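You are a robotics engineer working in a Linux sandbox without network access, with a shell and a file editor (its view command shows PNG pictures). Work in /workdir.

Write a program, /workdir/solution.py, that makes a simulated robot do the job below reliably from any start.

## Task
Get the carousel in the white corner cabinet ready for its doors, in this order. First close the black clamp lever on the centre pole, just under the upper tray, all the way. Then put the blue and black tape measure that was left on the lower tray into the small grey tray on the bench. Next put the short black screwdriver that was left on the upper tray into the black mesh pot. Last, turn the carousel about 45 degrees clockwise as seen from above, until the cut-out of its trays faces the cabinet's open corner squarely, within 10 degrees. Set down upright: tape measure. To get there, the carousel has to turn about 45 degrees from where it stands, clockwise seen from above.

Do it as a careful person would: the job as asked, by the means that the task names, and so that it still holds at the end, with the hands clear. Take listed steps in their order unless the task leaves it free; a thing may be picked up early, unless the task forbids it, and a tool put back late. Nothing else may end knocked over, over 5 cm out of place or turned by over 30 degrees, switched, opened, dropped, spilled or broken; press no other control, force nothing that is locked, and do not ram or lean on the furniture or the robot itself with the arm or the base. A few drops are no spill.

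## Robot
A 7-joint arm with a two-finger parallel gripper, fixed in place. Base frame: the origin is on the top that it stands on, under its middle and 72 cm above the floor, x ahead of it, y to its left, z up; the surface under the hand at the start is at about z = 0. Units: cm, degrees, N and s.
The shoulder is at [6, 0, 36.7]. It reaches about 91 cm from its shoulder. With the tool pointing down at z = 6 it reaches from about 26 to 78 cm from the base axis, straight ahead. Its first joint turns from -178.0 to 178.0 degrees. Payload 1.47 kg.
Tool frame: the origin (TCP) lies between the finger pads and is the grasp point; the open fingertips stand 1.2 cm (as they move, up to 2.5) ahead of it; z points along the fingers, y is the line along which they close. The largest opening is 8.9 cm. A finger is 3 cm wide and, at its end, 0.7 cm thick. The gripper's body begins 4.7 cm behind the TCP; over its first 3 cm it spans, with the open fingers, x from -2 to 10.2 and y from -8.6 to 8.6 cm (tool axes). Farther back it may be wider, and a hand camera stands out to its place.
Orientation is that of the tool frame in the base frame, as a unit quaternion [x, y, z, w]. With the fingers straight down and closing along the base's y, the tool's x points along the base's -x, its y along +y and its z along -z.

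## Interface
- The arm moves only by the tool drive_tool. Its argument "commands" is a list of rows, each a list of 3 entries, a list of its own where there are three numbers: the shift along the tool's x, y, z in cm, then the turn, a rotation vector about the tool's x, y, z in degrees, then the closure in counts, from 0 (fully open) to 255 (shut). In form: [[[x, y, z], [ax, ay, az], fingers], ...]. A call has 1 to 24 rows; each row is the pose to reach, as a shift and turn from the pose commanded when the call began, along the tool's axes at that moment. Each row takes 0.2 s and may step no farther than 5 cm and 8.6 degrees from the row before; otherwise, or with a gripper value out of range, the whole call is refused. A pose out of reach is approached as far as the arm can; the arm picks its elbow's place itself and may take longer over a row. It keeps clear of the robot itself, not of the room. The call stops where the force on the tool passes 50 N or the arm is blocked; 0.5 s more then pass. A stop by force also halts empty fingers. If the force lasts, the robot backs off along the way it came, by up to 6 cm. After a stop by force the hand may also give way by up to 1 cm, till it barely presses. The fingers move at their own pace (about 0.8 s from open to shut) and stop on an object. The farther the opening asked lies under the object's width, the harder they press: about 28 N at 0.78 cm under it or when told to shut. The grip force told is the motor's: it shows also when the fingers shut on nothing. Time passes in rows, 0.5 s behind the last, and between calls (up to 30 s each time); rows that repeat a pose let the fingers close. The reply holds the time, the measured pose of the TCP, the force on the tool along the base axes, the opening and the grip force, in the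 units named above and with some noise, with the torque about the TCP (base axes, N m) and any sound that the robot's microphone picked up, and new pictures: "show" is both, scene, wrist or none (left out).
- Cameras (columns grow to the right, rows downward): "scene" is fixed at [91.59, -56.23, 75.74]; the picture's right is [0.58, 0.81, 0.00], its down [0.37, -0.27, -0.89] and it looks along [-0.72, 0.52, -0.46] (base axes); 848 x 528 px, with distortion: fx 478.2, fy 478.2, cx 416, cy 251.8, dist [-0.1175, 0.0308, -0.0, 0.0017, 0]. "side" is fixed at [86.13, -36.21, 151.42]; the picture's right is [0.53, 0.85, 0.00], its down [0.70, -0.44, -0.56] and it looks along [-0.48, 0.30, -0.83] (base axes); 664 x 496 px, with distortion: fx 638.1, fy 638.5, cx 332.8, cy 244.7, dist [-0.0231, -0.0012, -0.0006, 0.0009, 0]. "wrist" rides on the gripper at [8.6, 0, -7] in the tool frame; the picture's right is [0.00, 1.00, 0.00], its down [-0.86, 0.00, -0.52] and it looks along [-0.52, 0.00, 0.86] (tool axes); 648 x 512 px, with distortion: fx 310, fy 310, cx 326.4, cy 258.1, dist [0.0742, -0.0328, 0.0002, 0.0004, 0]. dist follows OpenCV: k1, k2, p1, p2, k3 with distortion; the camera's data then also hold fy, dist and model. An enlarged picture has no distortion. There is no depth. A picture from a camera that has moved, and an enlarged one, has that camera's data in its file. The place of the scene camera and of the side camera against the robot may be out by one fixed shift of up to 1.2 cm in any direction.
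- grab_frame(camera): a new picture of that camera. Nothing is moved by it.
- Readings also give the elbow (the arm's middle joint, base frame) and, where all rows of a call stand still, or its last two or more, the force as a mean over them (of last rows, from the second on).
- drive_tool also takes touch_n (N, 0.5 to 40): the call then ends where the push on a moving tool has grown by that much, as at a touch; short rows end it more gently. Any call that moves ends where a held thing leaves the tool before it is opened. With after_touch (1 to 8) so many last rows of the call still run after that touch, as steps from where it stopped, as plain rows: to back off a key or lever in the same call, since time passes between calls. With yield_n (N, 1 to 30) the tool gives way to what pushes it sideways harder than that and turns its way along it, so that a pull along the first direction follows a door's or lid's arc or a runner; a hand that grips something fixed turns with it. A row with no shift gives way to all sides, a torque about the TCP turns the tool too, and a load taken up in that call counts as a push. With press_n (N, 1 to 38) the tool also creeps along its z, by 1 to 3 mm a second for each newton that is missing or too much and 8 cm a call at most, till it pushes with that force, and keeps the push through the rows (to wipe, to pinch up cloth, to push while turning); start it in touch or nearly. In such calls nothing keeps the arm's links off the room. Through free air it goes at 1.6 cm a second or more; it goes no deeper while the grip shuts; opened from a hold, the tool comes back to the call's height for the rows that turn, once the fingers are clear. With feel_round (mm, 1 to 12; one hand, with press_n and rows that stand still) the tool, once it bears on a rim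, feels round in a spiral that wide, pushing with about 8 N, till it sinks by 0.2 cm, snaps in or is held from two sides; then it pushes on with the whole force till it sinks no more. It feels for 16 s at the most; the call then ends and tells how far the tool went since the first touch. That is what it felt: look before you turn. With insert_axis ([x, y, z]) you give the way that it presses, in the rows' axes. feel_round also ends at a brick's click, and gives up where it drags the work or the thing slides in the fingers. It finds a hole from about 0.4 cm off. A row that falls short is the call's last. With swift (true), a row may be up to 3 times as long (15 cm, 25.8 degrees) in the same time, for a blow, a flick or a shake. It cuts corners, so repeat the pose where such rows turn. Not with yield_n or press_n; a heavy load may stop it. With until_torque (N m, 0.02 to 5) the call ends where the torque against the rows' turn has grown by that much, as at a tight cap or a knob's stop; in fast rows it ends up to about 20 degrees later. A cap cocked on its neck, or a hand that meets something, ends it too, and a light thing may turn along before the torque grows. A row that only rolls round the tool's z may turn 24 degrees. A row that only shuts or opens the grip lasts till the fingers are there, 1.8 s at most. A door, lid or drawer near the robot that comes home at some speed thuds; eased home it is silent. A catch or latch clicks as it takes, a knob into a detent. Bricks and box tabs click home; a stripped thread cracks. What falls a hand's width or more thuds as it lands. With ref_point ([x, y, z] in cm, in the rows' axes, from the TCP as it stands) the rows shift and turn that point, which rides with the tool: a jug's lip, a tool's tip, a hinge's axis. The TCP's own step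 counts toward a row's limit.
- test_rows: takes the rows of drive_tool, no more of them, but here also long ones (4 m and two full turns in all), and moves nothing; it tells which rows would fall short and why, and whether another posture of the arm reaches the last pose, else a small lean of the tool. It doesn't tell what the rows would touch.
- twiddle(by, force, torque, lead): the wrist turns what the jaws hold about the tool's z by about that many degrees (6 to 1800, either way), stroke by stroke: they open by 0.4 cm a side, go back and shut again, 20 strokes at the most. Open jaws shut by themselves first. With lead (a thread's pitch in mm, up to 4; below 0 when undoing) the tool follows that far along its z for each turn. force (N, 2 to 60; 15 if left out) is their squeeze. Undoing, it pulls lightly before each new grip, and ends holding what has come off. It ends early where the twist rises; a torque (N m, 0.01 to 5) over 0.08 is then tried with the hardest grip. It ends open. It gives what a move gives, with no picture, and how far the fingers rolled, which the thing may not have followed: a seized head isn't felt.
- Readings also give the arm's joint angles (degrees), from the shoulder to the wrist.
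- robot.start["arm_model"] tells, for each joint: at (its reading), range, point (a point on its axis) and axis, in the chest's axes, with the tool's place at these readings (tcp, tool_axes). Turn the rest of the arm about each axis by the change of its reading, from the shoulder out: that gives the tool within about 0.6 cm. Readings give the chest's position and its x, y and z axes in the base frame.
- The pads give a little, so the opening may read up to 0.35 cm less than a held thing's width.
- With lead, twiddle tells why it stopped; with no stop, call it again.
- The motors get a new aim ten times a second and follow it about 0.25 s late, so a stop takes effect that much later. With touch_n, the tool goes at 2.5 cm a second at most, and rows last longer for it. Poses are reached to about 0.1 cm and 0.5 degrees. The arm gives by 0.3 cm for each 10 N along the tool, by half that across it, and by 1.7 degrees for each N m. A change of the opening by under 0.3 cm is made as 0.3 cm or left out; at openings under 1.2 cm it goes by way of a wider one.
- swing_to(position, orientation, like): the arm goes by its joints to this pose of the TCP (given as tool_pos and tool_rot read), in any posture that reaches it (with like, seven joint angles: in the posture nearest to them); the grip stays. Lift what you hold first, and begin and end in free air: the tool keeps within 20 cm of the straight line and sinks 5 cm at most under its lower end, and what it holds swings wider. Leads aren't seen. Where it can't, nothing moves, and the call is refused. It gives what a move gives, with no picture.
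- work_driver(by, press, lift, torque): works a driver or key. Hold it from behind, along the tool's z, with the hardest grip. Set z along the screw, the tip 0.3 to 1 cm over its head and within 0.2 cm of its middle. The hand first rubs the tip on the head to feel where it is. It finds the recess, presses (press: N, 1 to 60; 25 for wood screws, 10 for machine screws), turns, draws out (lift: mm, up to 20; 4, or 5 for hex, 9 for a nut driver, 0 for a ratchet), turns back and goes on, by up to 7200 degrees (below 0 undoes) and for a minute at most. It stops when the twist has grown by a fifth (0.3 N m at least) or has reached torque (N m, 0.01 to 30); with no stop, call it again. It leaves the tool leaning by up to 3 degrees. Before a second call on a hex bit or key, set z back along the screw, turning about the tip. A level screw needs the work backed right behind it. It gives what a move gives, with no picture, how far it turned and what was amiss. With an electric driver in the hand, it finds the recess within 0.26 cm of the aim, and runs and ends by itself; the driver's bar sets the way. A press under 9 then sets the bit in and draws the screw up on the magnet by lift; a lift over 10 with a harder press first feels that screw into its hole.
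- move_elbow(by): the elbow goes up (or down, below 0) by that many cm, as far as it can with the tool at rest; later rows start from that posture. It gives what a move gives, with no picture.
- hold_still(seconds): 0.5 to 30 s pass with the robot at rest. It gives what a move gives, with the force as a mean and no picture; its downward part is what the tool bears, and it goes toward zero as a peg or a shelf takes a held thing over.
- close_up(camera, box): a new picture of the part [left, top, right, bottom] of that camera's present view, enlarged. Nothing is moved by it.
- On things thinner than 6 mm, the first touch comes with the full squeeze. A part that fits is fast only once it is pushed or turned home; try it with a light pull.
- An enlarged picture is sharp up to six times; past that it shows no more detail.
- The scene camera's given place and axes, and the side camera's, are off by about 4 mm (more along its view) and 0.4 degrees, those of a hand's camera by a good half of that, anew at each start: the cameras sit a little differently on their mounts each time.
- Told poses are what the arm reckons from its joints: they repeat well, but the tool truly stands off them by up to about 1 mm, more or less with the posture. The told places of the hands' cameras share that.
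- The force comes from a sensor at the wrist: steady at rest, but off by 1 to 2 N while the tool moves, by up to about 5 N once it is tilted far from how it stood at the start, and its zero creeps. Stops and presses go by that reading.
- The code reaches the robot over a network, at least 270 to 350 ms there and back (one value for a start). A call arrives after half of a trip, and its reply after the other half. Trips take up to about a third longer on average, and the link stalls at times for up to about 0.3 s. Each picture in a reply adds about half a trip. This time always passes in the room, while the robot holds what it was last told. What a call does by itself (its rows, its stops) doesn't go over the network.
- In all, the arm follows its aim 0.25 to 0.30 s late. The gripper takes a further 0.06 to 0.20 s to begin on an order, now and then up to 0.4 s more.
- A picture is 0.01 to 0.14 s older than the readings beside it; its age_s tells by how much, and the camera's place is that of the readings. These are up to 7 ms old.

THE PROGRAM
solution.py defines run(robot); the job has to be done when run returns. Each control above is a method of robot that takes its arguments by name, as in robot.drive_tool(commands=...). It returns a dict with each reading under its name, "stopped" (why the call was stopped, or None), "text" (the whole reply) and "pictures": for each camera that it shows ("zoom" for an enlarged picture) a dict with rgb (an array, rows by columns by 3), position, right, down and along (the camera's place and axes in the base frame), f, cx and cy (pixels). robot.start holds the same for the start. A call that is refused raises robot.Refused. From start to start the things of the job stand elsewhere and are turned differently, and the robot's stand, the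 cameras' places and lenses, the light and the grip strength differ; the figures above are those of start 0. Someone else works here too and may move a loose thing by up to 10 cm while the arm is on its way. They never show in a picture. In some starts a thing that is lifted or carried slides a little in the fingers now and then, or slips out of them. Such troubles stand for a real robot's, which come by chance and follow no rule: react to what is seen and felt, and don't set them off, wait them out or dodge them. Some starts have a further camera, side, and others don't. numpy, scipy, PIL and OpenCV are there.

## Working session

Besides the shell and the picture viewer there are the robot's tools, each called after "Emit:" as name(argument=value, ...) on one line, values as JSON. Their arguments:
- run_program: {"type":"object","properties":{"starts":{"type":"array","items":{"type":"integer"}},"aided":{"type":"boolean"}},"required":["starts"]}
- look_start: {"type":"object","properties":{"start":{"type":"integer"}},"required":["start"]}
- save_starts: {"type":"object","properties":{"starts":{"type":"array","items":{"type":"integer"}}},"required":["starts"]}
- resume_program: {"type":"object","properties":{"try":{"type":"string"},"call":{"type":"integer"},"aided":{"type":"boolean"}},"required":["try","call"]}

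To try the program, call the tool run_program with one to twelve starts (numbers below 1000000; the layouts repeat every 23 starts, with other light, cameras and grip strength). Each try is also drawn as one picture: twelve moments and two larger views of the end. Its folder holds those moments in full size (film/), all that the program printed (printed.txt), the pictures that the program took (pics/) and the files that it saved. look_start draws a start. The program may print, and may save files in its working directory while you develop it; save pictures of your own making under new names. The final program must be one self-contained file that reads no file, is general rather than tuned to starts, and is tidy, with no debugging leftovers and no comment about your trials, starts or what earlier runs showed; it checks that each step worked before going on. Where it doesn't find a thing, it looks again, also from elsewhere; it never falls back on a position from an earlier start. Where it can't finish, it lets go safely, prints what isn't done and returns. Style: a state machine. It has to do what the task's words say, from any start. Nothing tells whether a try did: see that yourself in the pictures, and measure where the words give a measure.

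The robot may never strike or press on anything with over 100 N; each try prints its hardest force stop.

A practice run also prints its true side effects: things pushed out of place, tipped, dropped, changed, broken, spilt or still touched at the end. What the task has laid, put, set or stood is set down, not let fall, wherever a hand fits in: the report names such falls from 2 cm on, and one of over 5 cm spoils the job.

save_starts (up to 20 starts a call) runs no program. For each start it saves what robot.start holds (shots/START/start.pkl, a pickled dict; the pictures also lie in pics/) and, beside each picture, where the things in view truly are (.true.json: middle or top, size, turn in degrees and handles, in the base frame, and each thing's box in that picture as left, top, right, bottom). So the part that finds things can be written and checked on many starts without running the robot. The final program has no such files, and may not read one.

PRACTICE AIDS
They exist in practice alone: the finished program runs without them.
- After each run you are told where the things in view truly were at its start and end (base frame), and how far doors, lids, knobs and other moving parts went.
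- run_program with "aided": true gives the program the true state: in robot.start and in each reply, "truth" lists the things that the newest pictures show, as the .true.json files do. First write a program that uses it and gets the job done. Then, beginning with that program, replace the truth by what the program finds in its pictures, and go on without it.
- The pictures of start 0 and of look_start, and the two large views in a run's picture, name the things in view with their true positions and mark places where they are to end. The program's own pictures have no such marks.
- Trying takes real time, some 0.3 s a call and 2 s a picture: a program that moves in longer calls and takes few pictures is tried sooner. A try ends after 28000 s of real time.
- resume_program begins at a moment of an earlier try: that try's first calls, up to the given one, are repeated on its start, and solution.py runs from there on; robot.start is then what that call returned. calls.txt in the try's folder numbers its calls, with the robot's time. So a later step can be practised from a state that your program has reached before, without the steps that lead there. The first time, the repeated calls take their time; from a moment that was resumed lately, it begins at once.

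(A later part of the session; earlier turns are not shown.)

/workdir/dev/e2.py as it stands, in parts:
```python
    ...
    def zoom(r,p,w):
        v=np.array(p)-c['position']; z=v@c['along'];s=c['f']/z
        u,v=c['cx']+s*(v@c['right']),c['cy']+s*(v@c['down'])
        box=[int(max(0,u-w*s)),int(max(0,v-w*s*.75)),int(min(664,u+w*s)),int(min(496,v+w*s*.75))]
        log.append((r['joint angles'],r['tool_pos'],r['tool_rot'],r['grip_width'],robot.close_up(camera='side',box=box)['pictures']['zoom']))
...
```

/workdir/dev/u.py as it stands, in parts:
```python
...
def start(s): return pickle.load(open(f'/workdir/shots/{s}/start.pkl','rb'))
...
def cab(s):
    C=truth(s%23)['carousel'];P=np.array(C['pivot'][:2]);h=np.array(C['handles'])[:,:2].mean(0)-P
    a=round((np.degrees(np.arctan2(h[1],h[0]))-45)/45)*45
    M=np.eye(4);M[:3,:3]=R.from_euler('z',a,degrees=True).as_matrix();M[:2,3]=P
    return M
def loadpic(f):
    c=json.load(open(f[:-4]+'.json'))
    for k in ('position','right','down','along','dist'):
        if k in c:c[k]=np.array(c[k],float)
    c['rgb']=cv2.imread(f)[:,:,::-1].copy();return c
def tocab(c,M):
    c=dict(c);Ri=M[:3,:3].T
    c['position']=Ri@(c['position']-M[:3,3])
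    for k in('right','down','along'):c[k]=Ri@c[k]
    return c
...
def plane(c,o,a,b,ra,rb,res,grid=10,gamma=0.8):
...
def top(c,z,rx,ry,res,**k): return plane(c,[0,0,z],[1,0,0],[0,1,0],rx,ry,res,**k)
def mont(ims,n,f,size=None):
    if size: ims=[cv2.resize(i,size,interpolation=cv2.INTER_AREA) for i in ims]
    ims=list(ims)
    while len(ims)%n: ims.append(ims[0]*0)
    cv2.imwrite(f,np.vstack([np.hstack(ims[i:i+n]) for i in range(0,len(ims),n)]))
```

View /workdir/m.png

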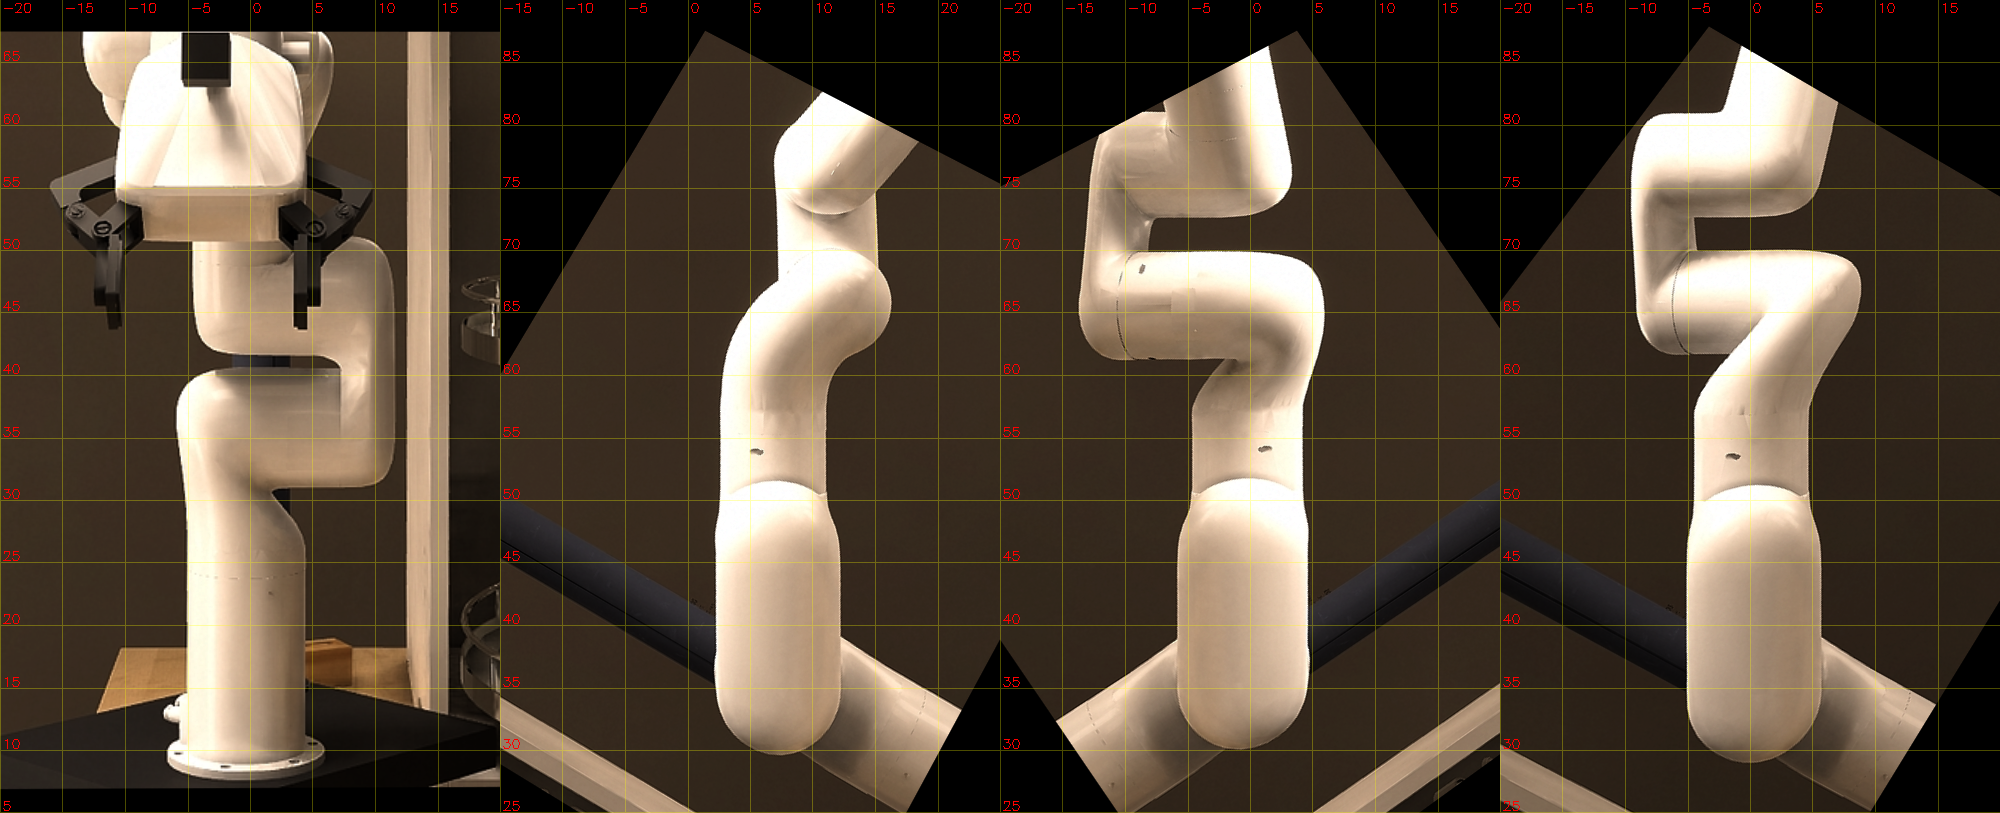

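View /workdir/m2.png

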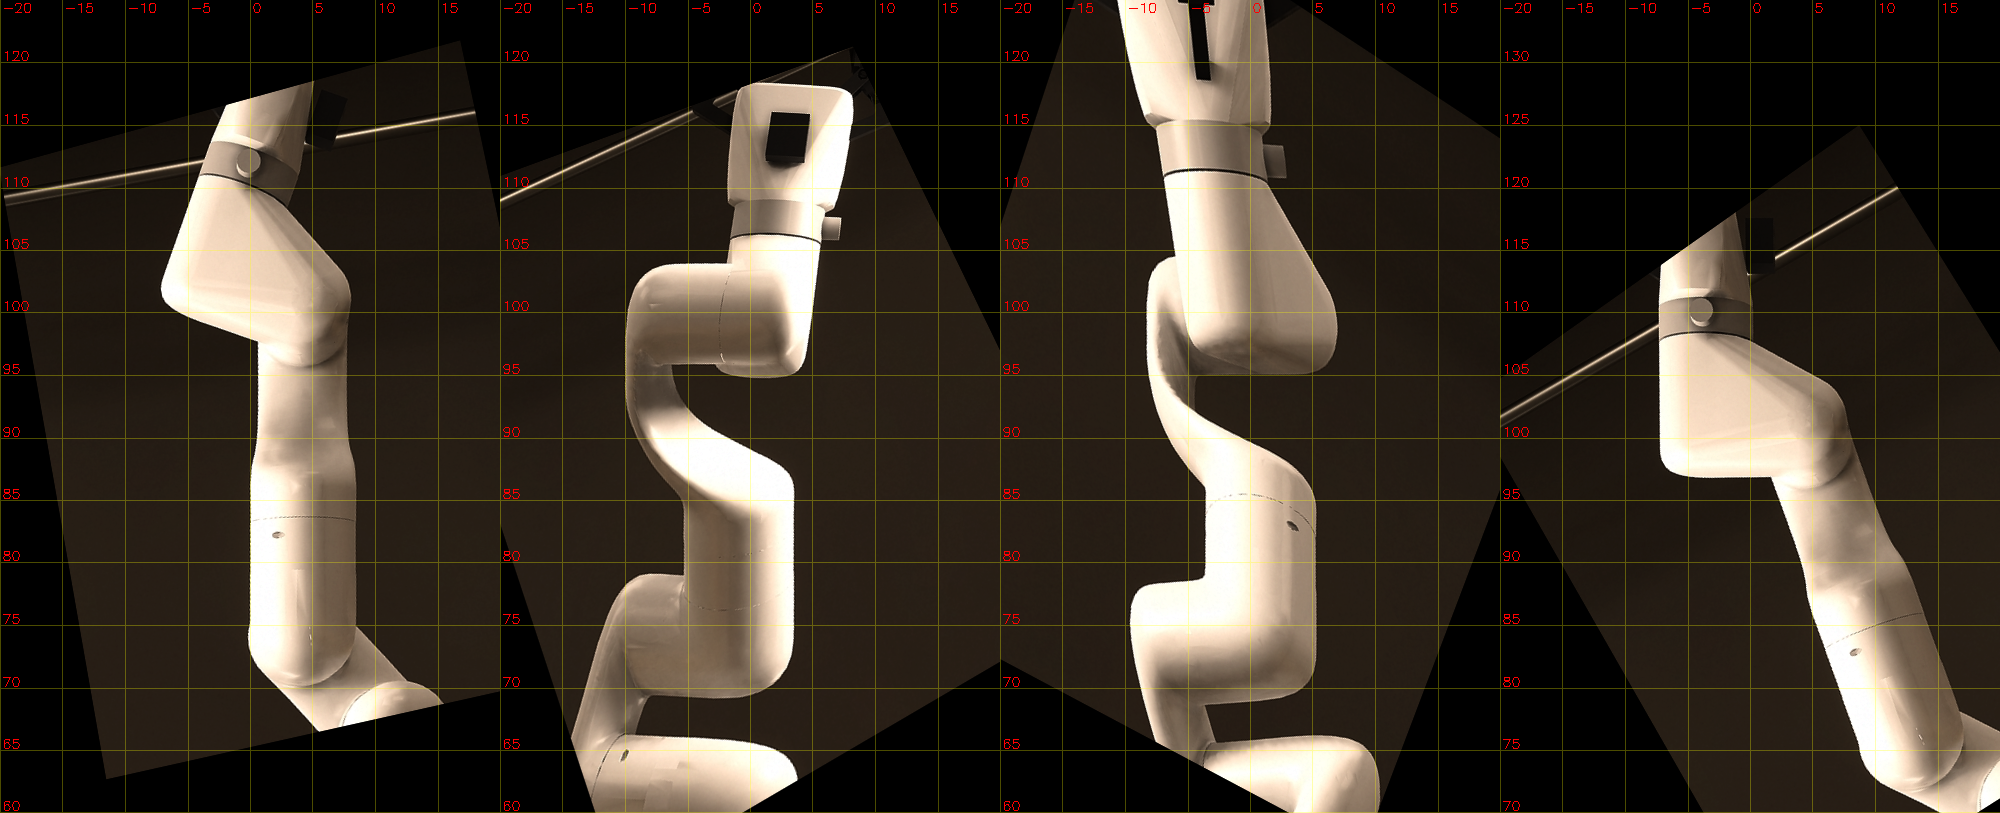

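View /workdir/m3.png

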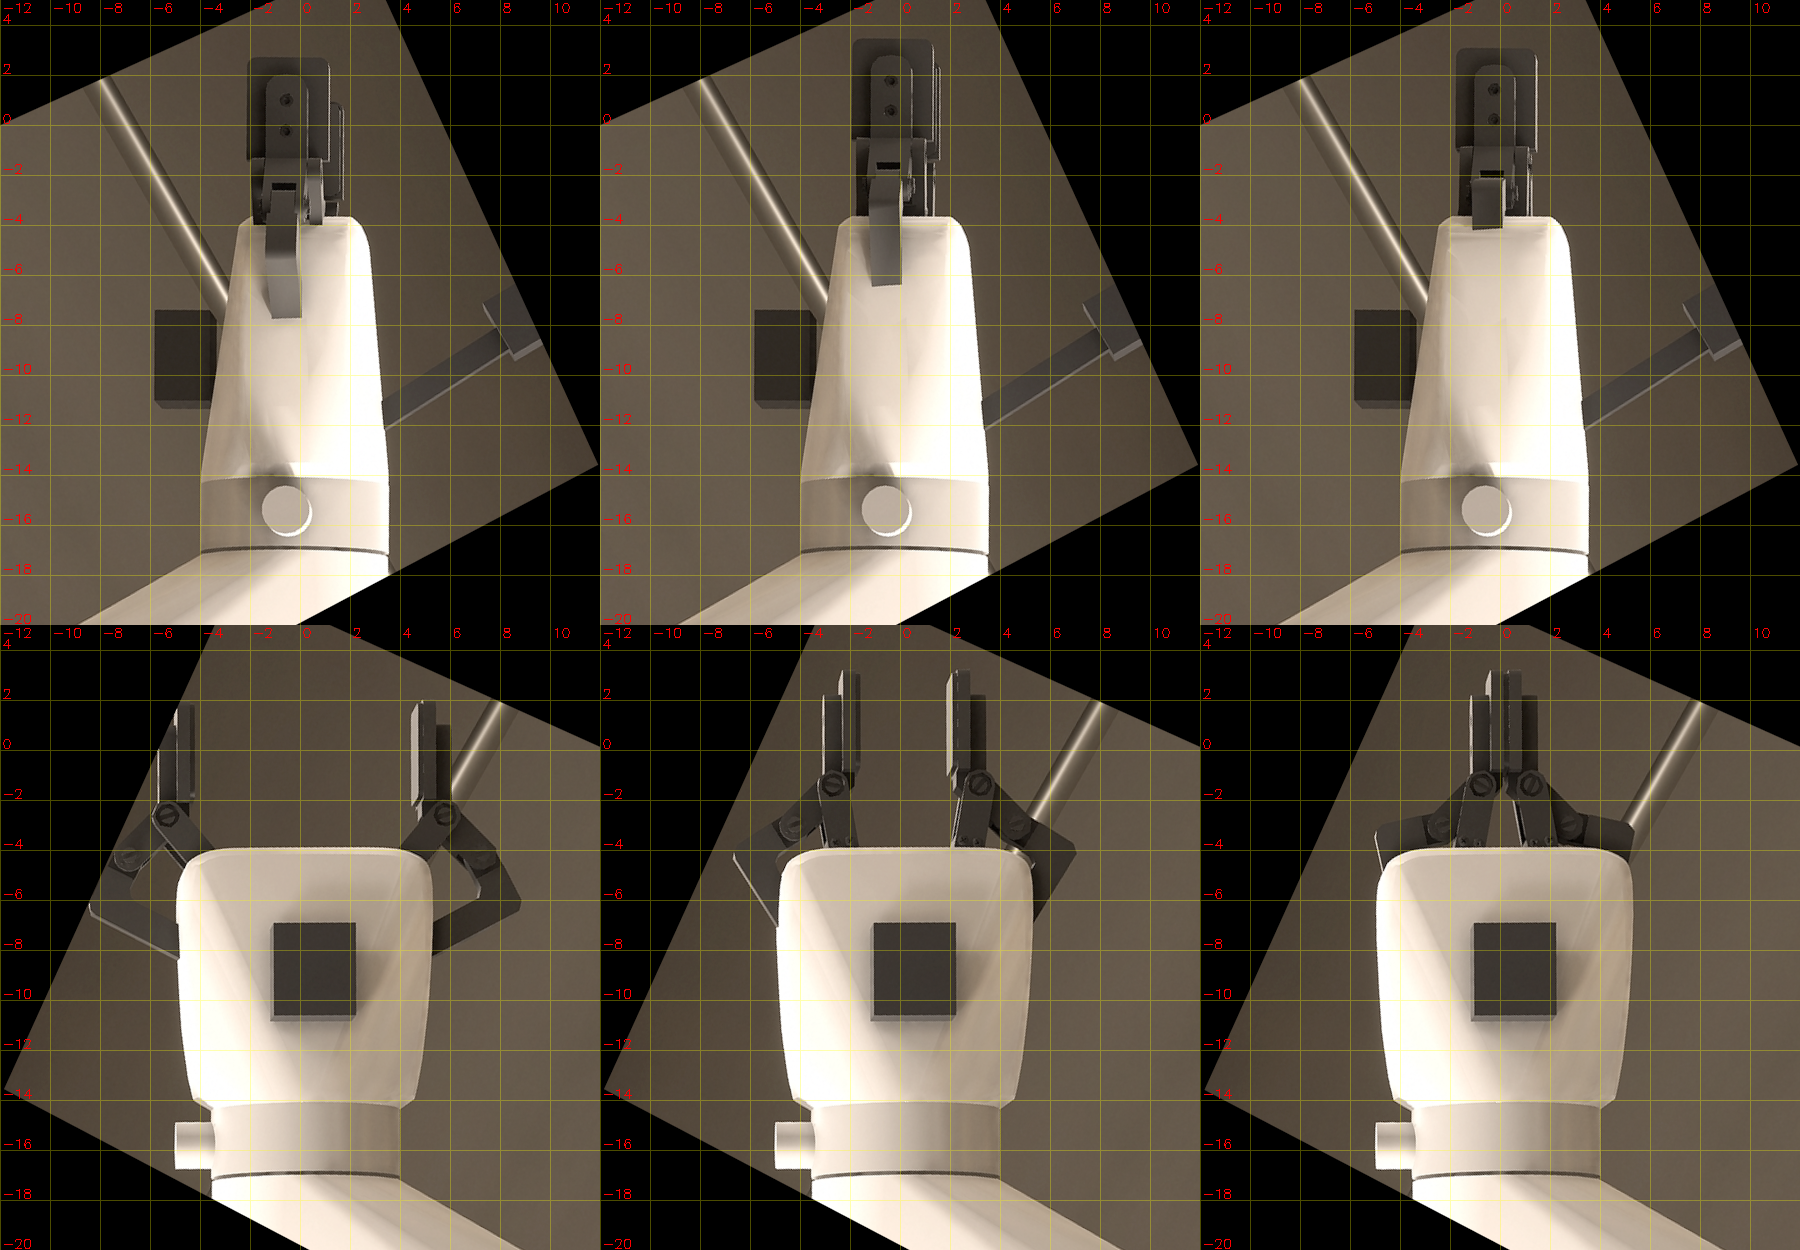

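```bash
cd /workdir/dev; cat > v2.py <<'E'
from u import *; from kin import *
log=pickle.load(open('/workdir/runs/004_start5/log.pkl','rb'))
M=cab(5)
sc,sd=log[3][1]
# post & plate in base frame
ims=[top(start(s)['pictures'][c],10,(-25,25),(-25,25),.08,grid=5,gamma=.6) for s,c in((0,'side'),(4,'wrist'),(13,'side'))]
mont(ims,3,'/workdir/m.png')
z4=[tocab(loadpic(f),cab(4)) for f in sorted(glob.glob('/workdir/runs/003_start4/pics/*zoom.png'))]
z5=[tocab(loadpic(f),cab(5)) for f in sorted(glob.glob('/workdir/runs/003_start5/pics/*zoom.png'))]
u=np.array([np.cos(np.radians(-48)),np.sin(np.radians(-48)),0])
print(z5[4]['position'],z4[4]['position'])
ims=[plane(c,[0,0,0],-u,[0,0,1],(-18,10),(20,46),.03,2) for c in (z5[4],z4[0])]
mont(ims,2,'/workdir/m2.png')
ims=[plane(tocab(c,cab(s)),[20,0,0],[0,1,0],[0,0,1],(-50,50),(-5,105),.12,10) for s,c in ((4,start(4)['pictures']['side']),(5,sd))]
mont(ims,2,'/workdir/m3.png')
E
python3 v2.py
```

```text
[195.41 119.2   61.35] [240.88  44.42  60.07]
```

View /workdir/m.png

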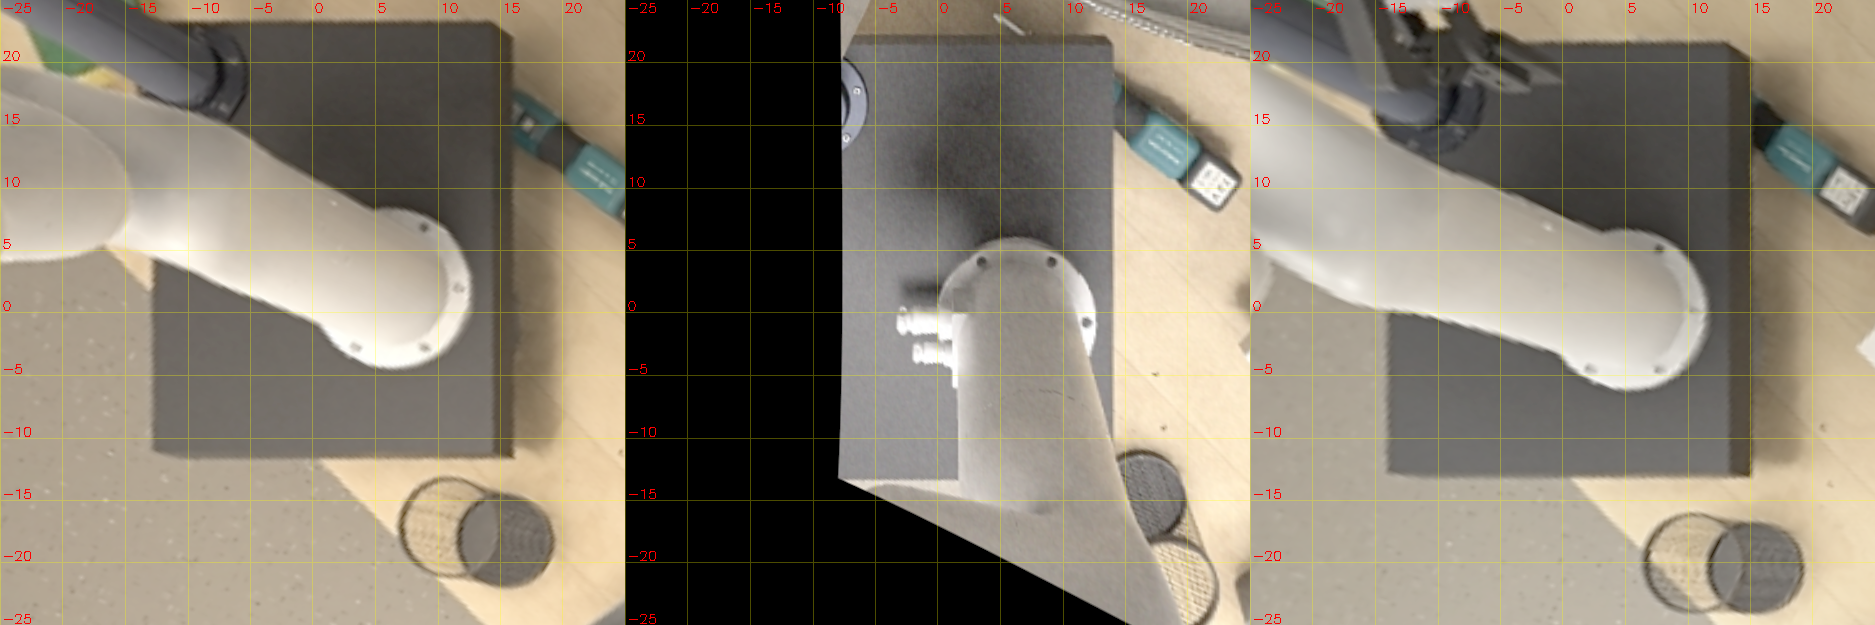

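View /workdir/m2.png

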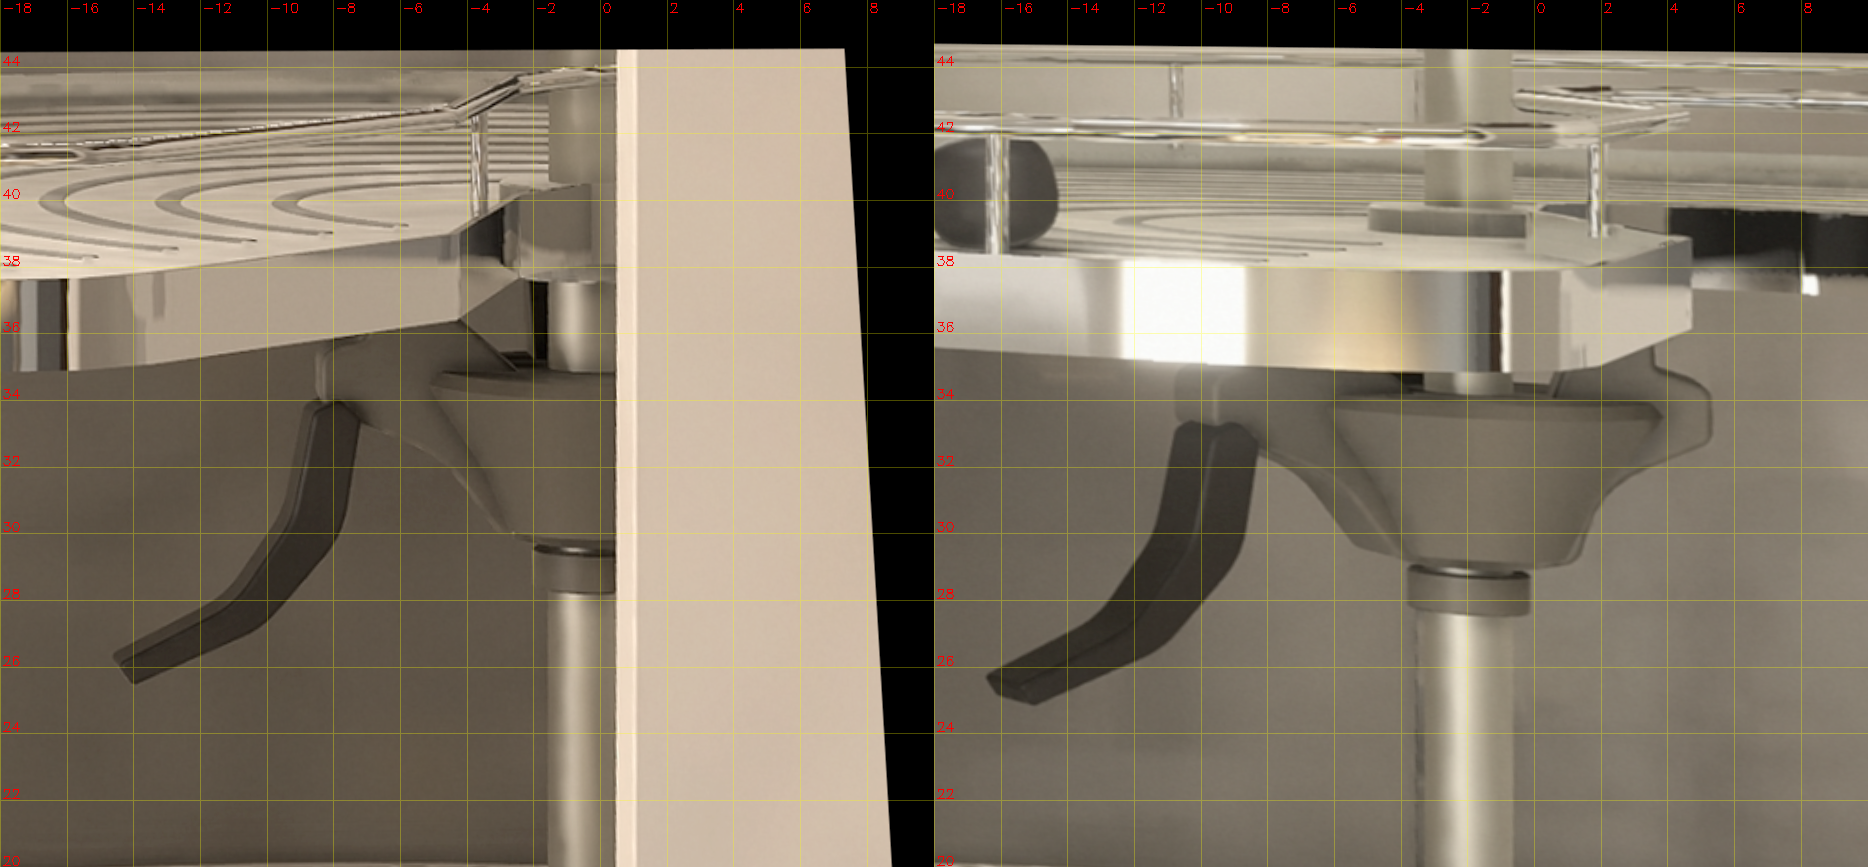

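```bash
cd /workdir/dev; python3 - <<'E'
from u import *
ims=[cv2.resize(start(s)['pictures']['side']['rgb'][:260,200:,::-1],None,fx=2,fy=2,interpolation=cv2.INTER_CUBIC) for s in (2,21,9,14)]
mont(ims,2,'/workdir/m.png')
E
```

```text
(no output)
```

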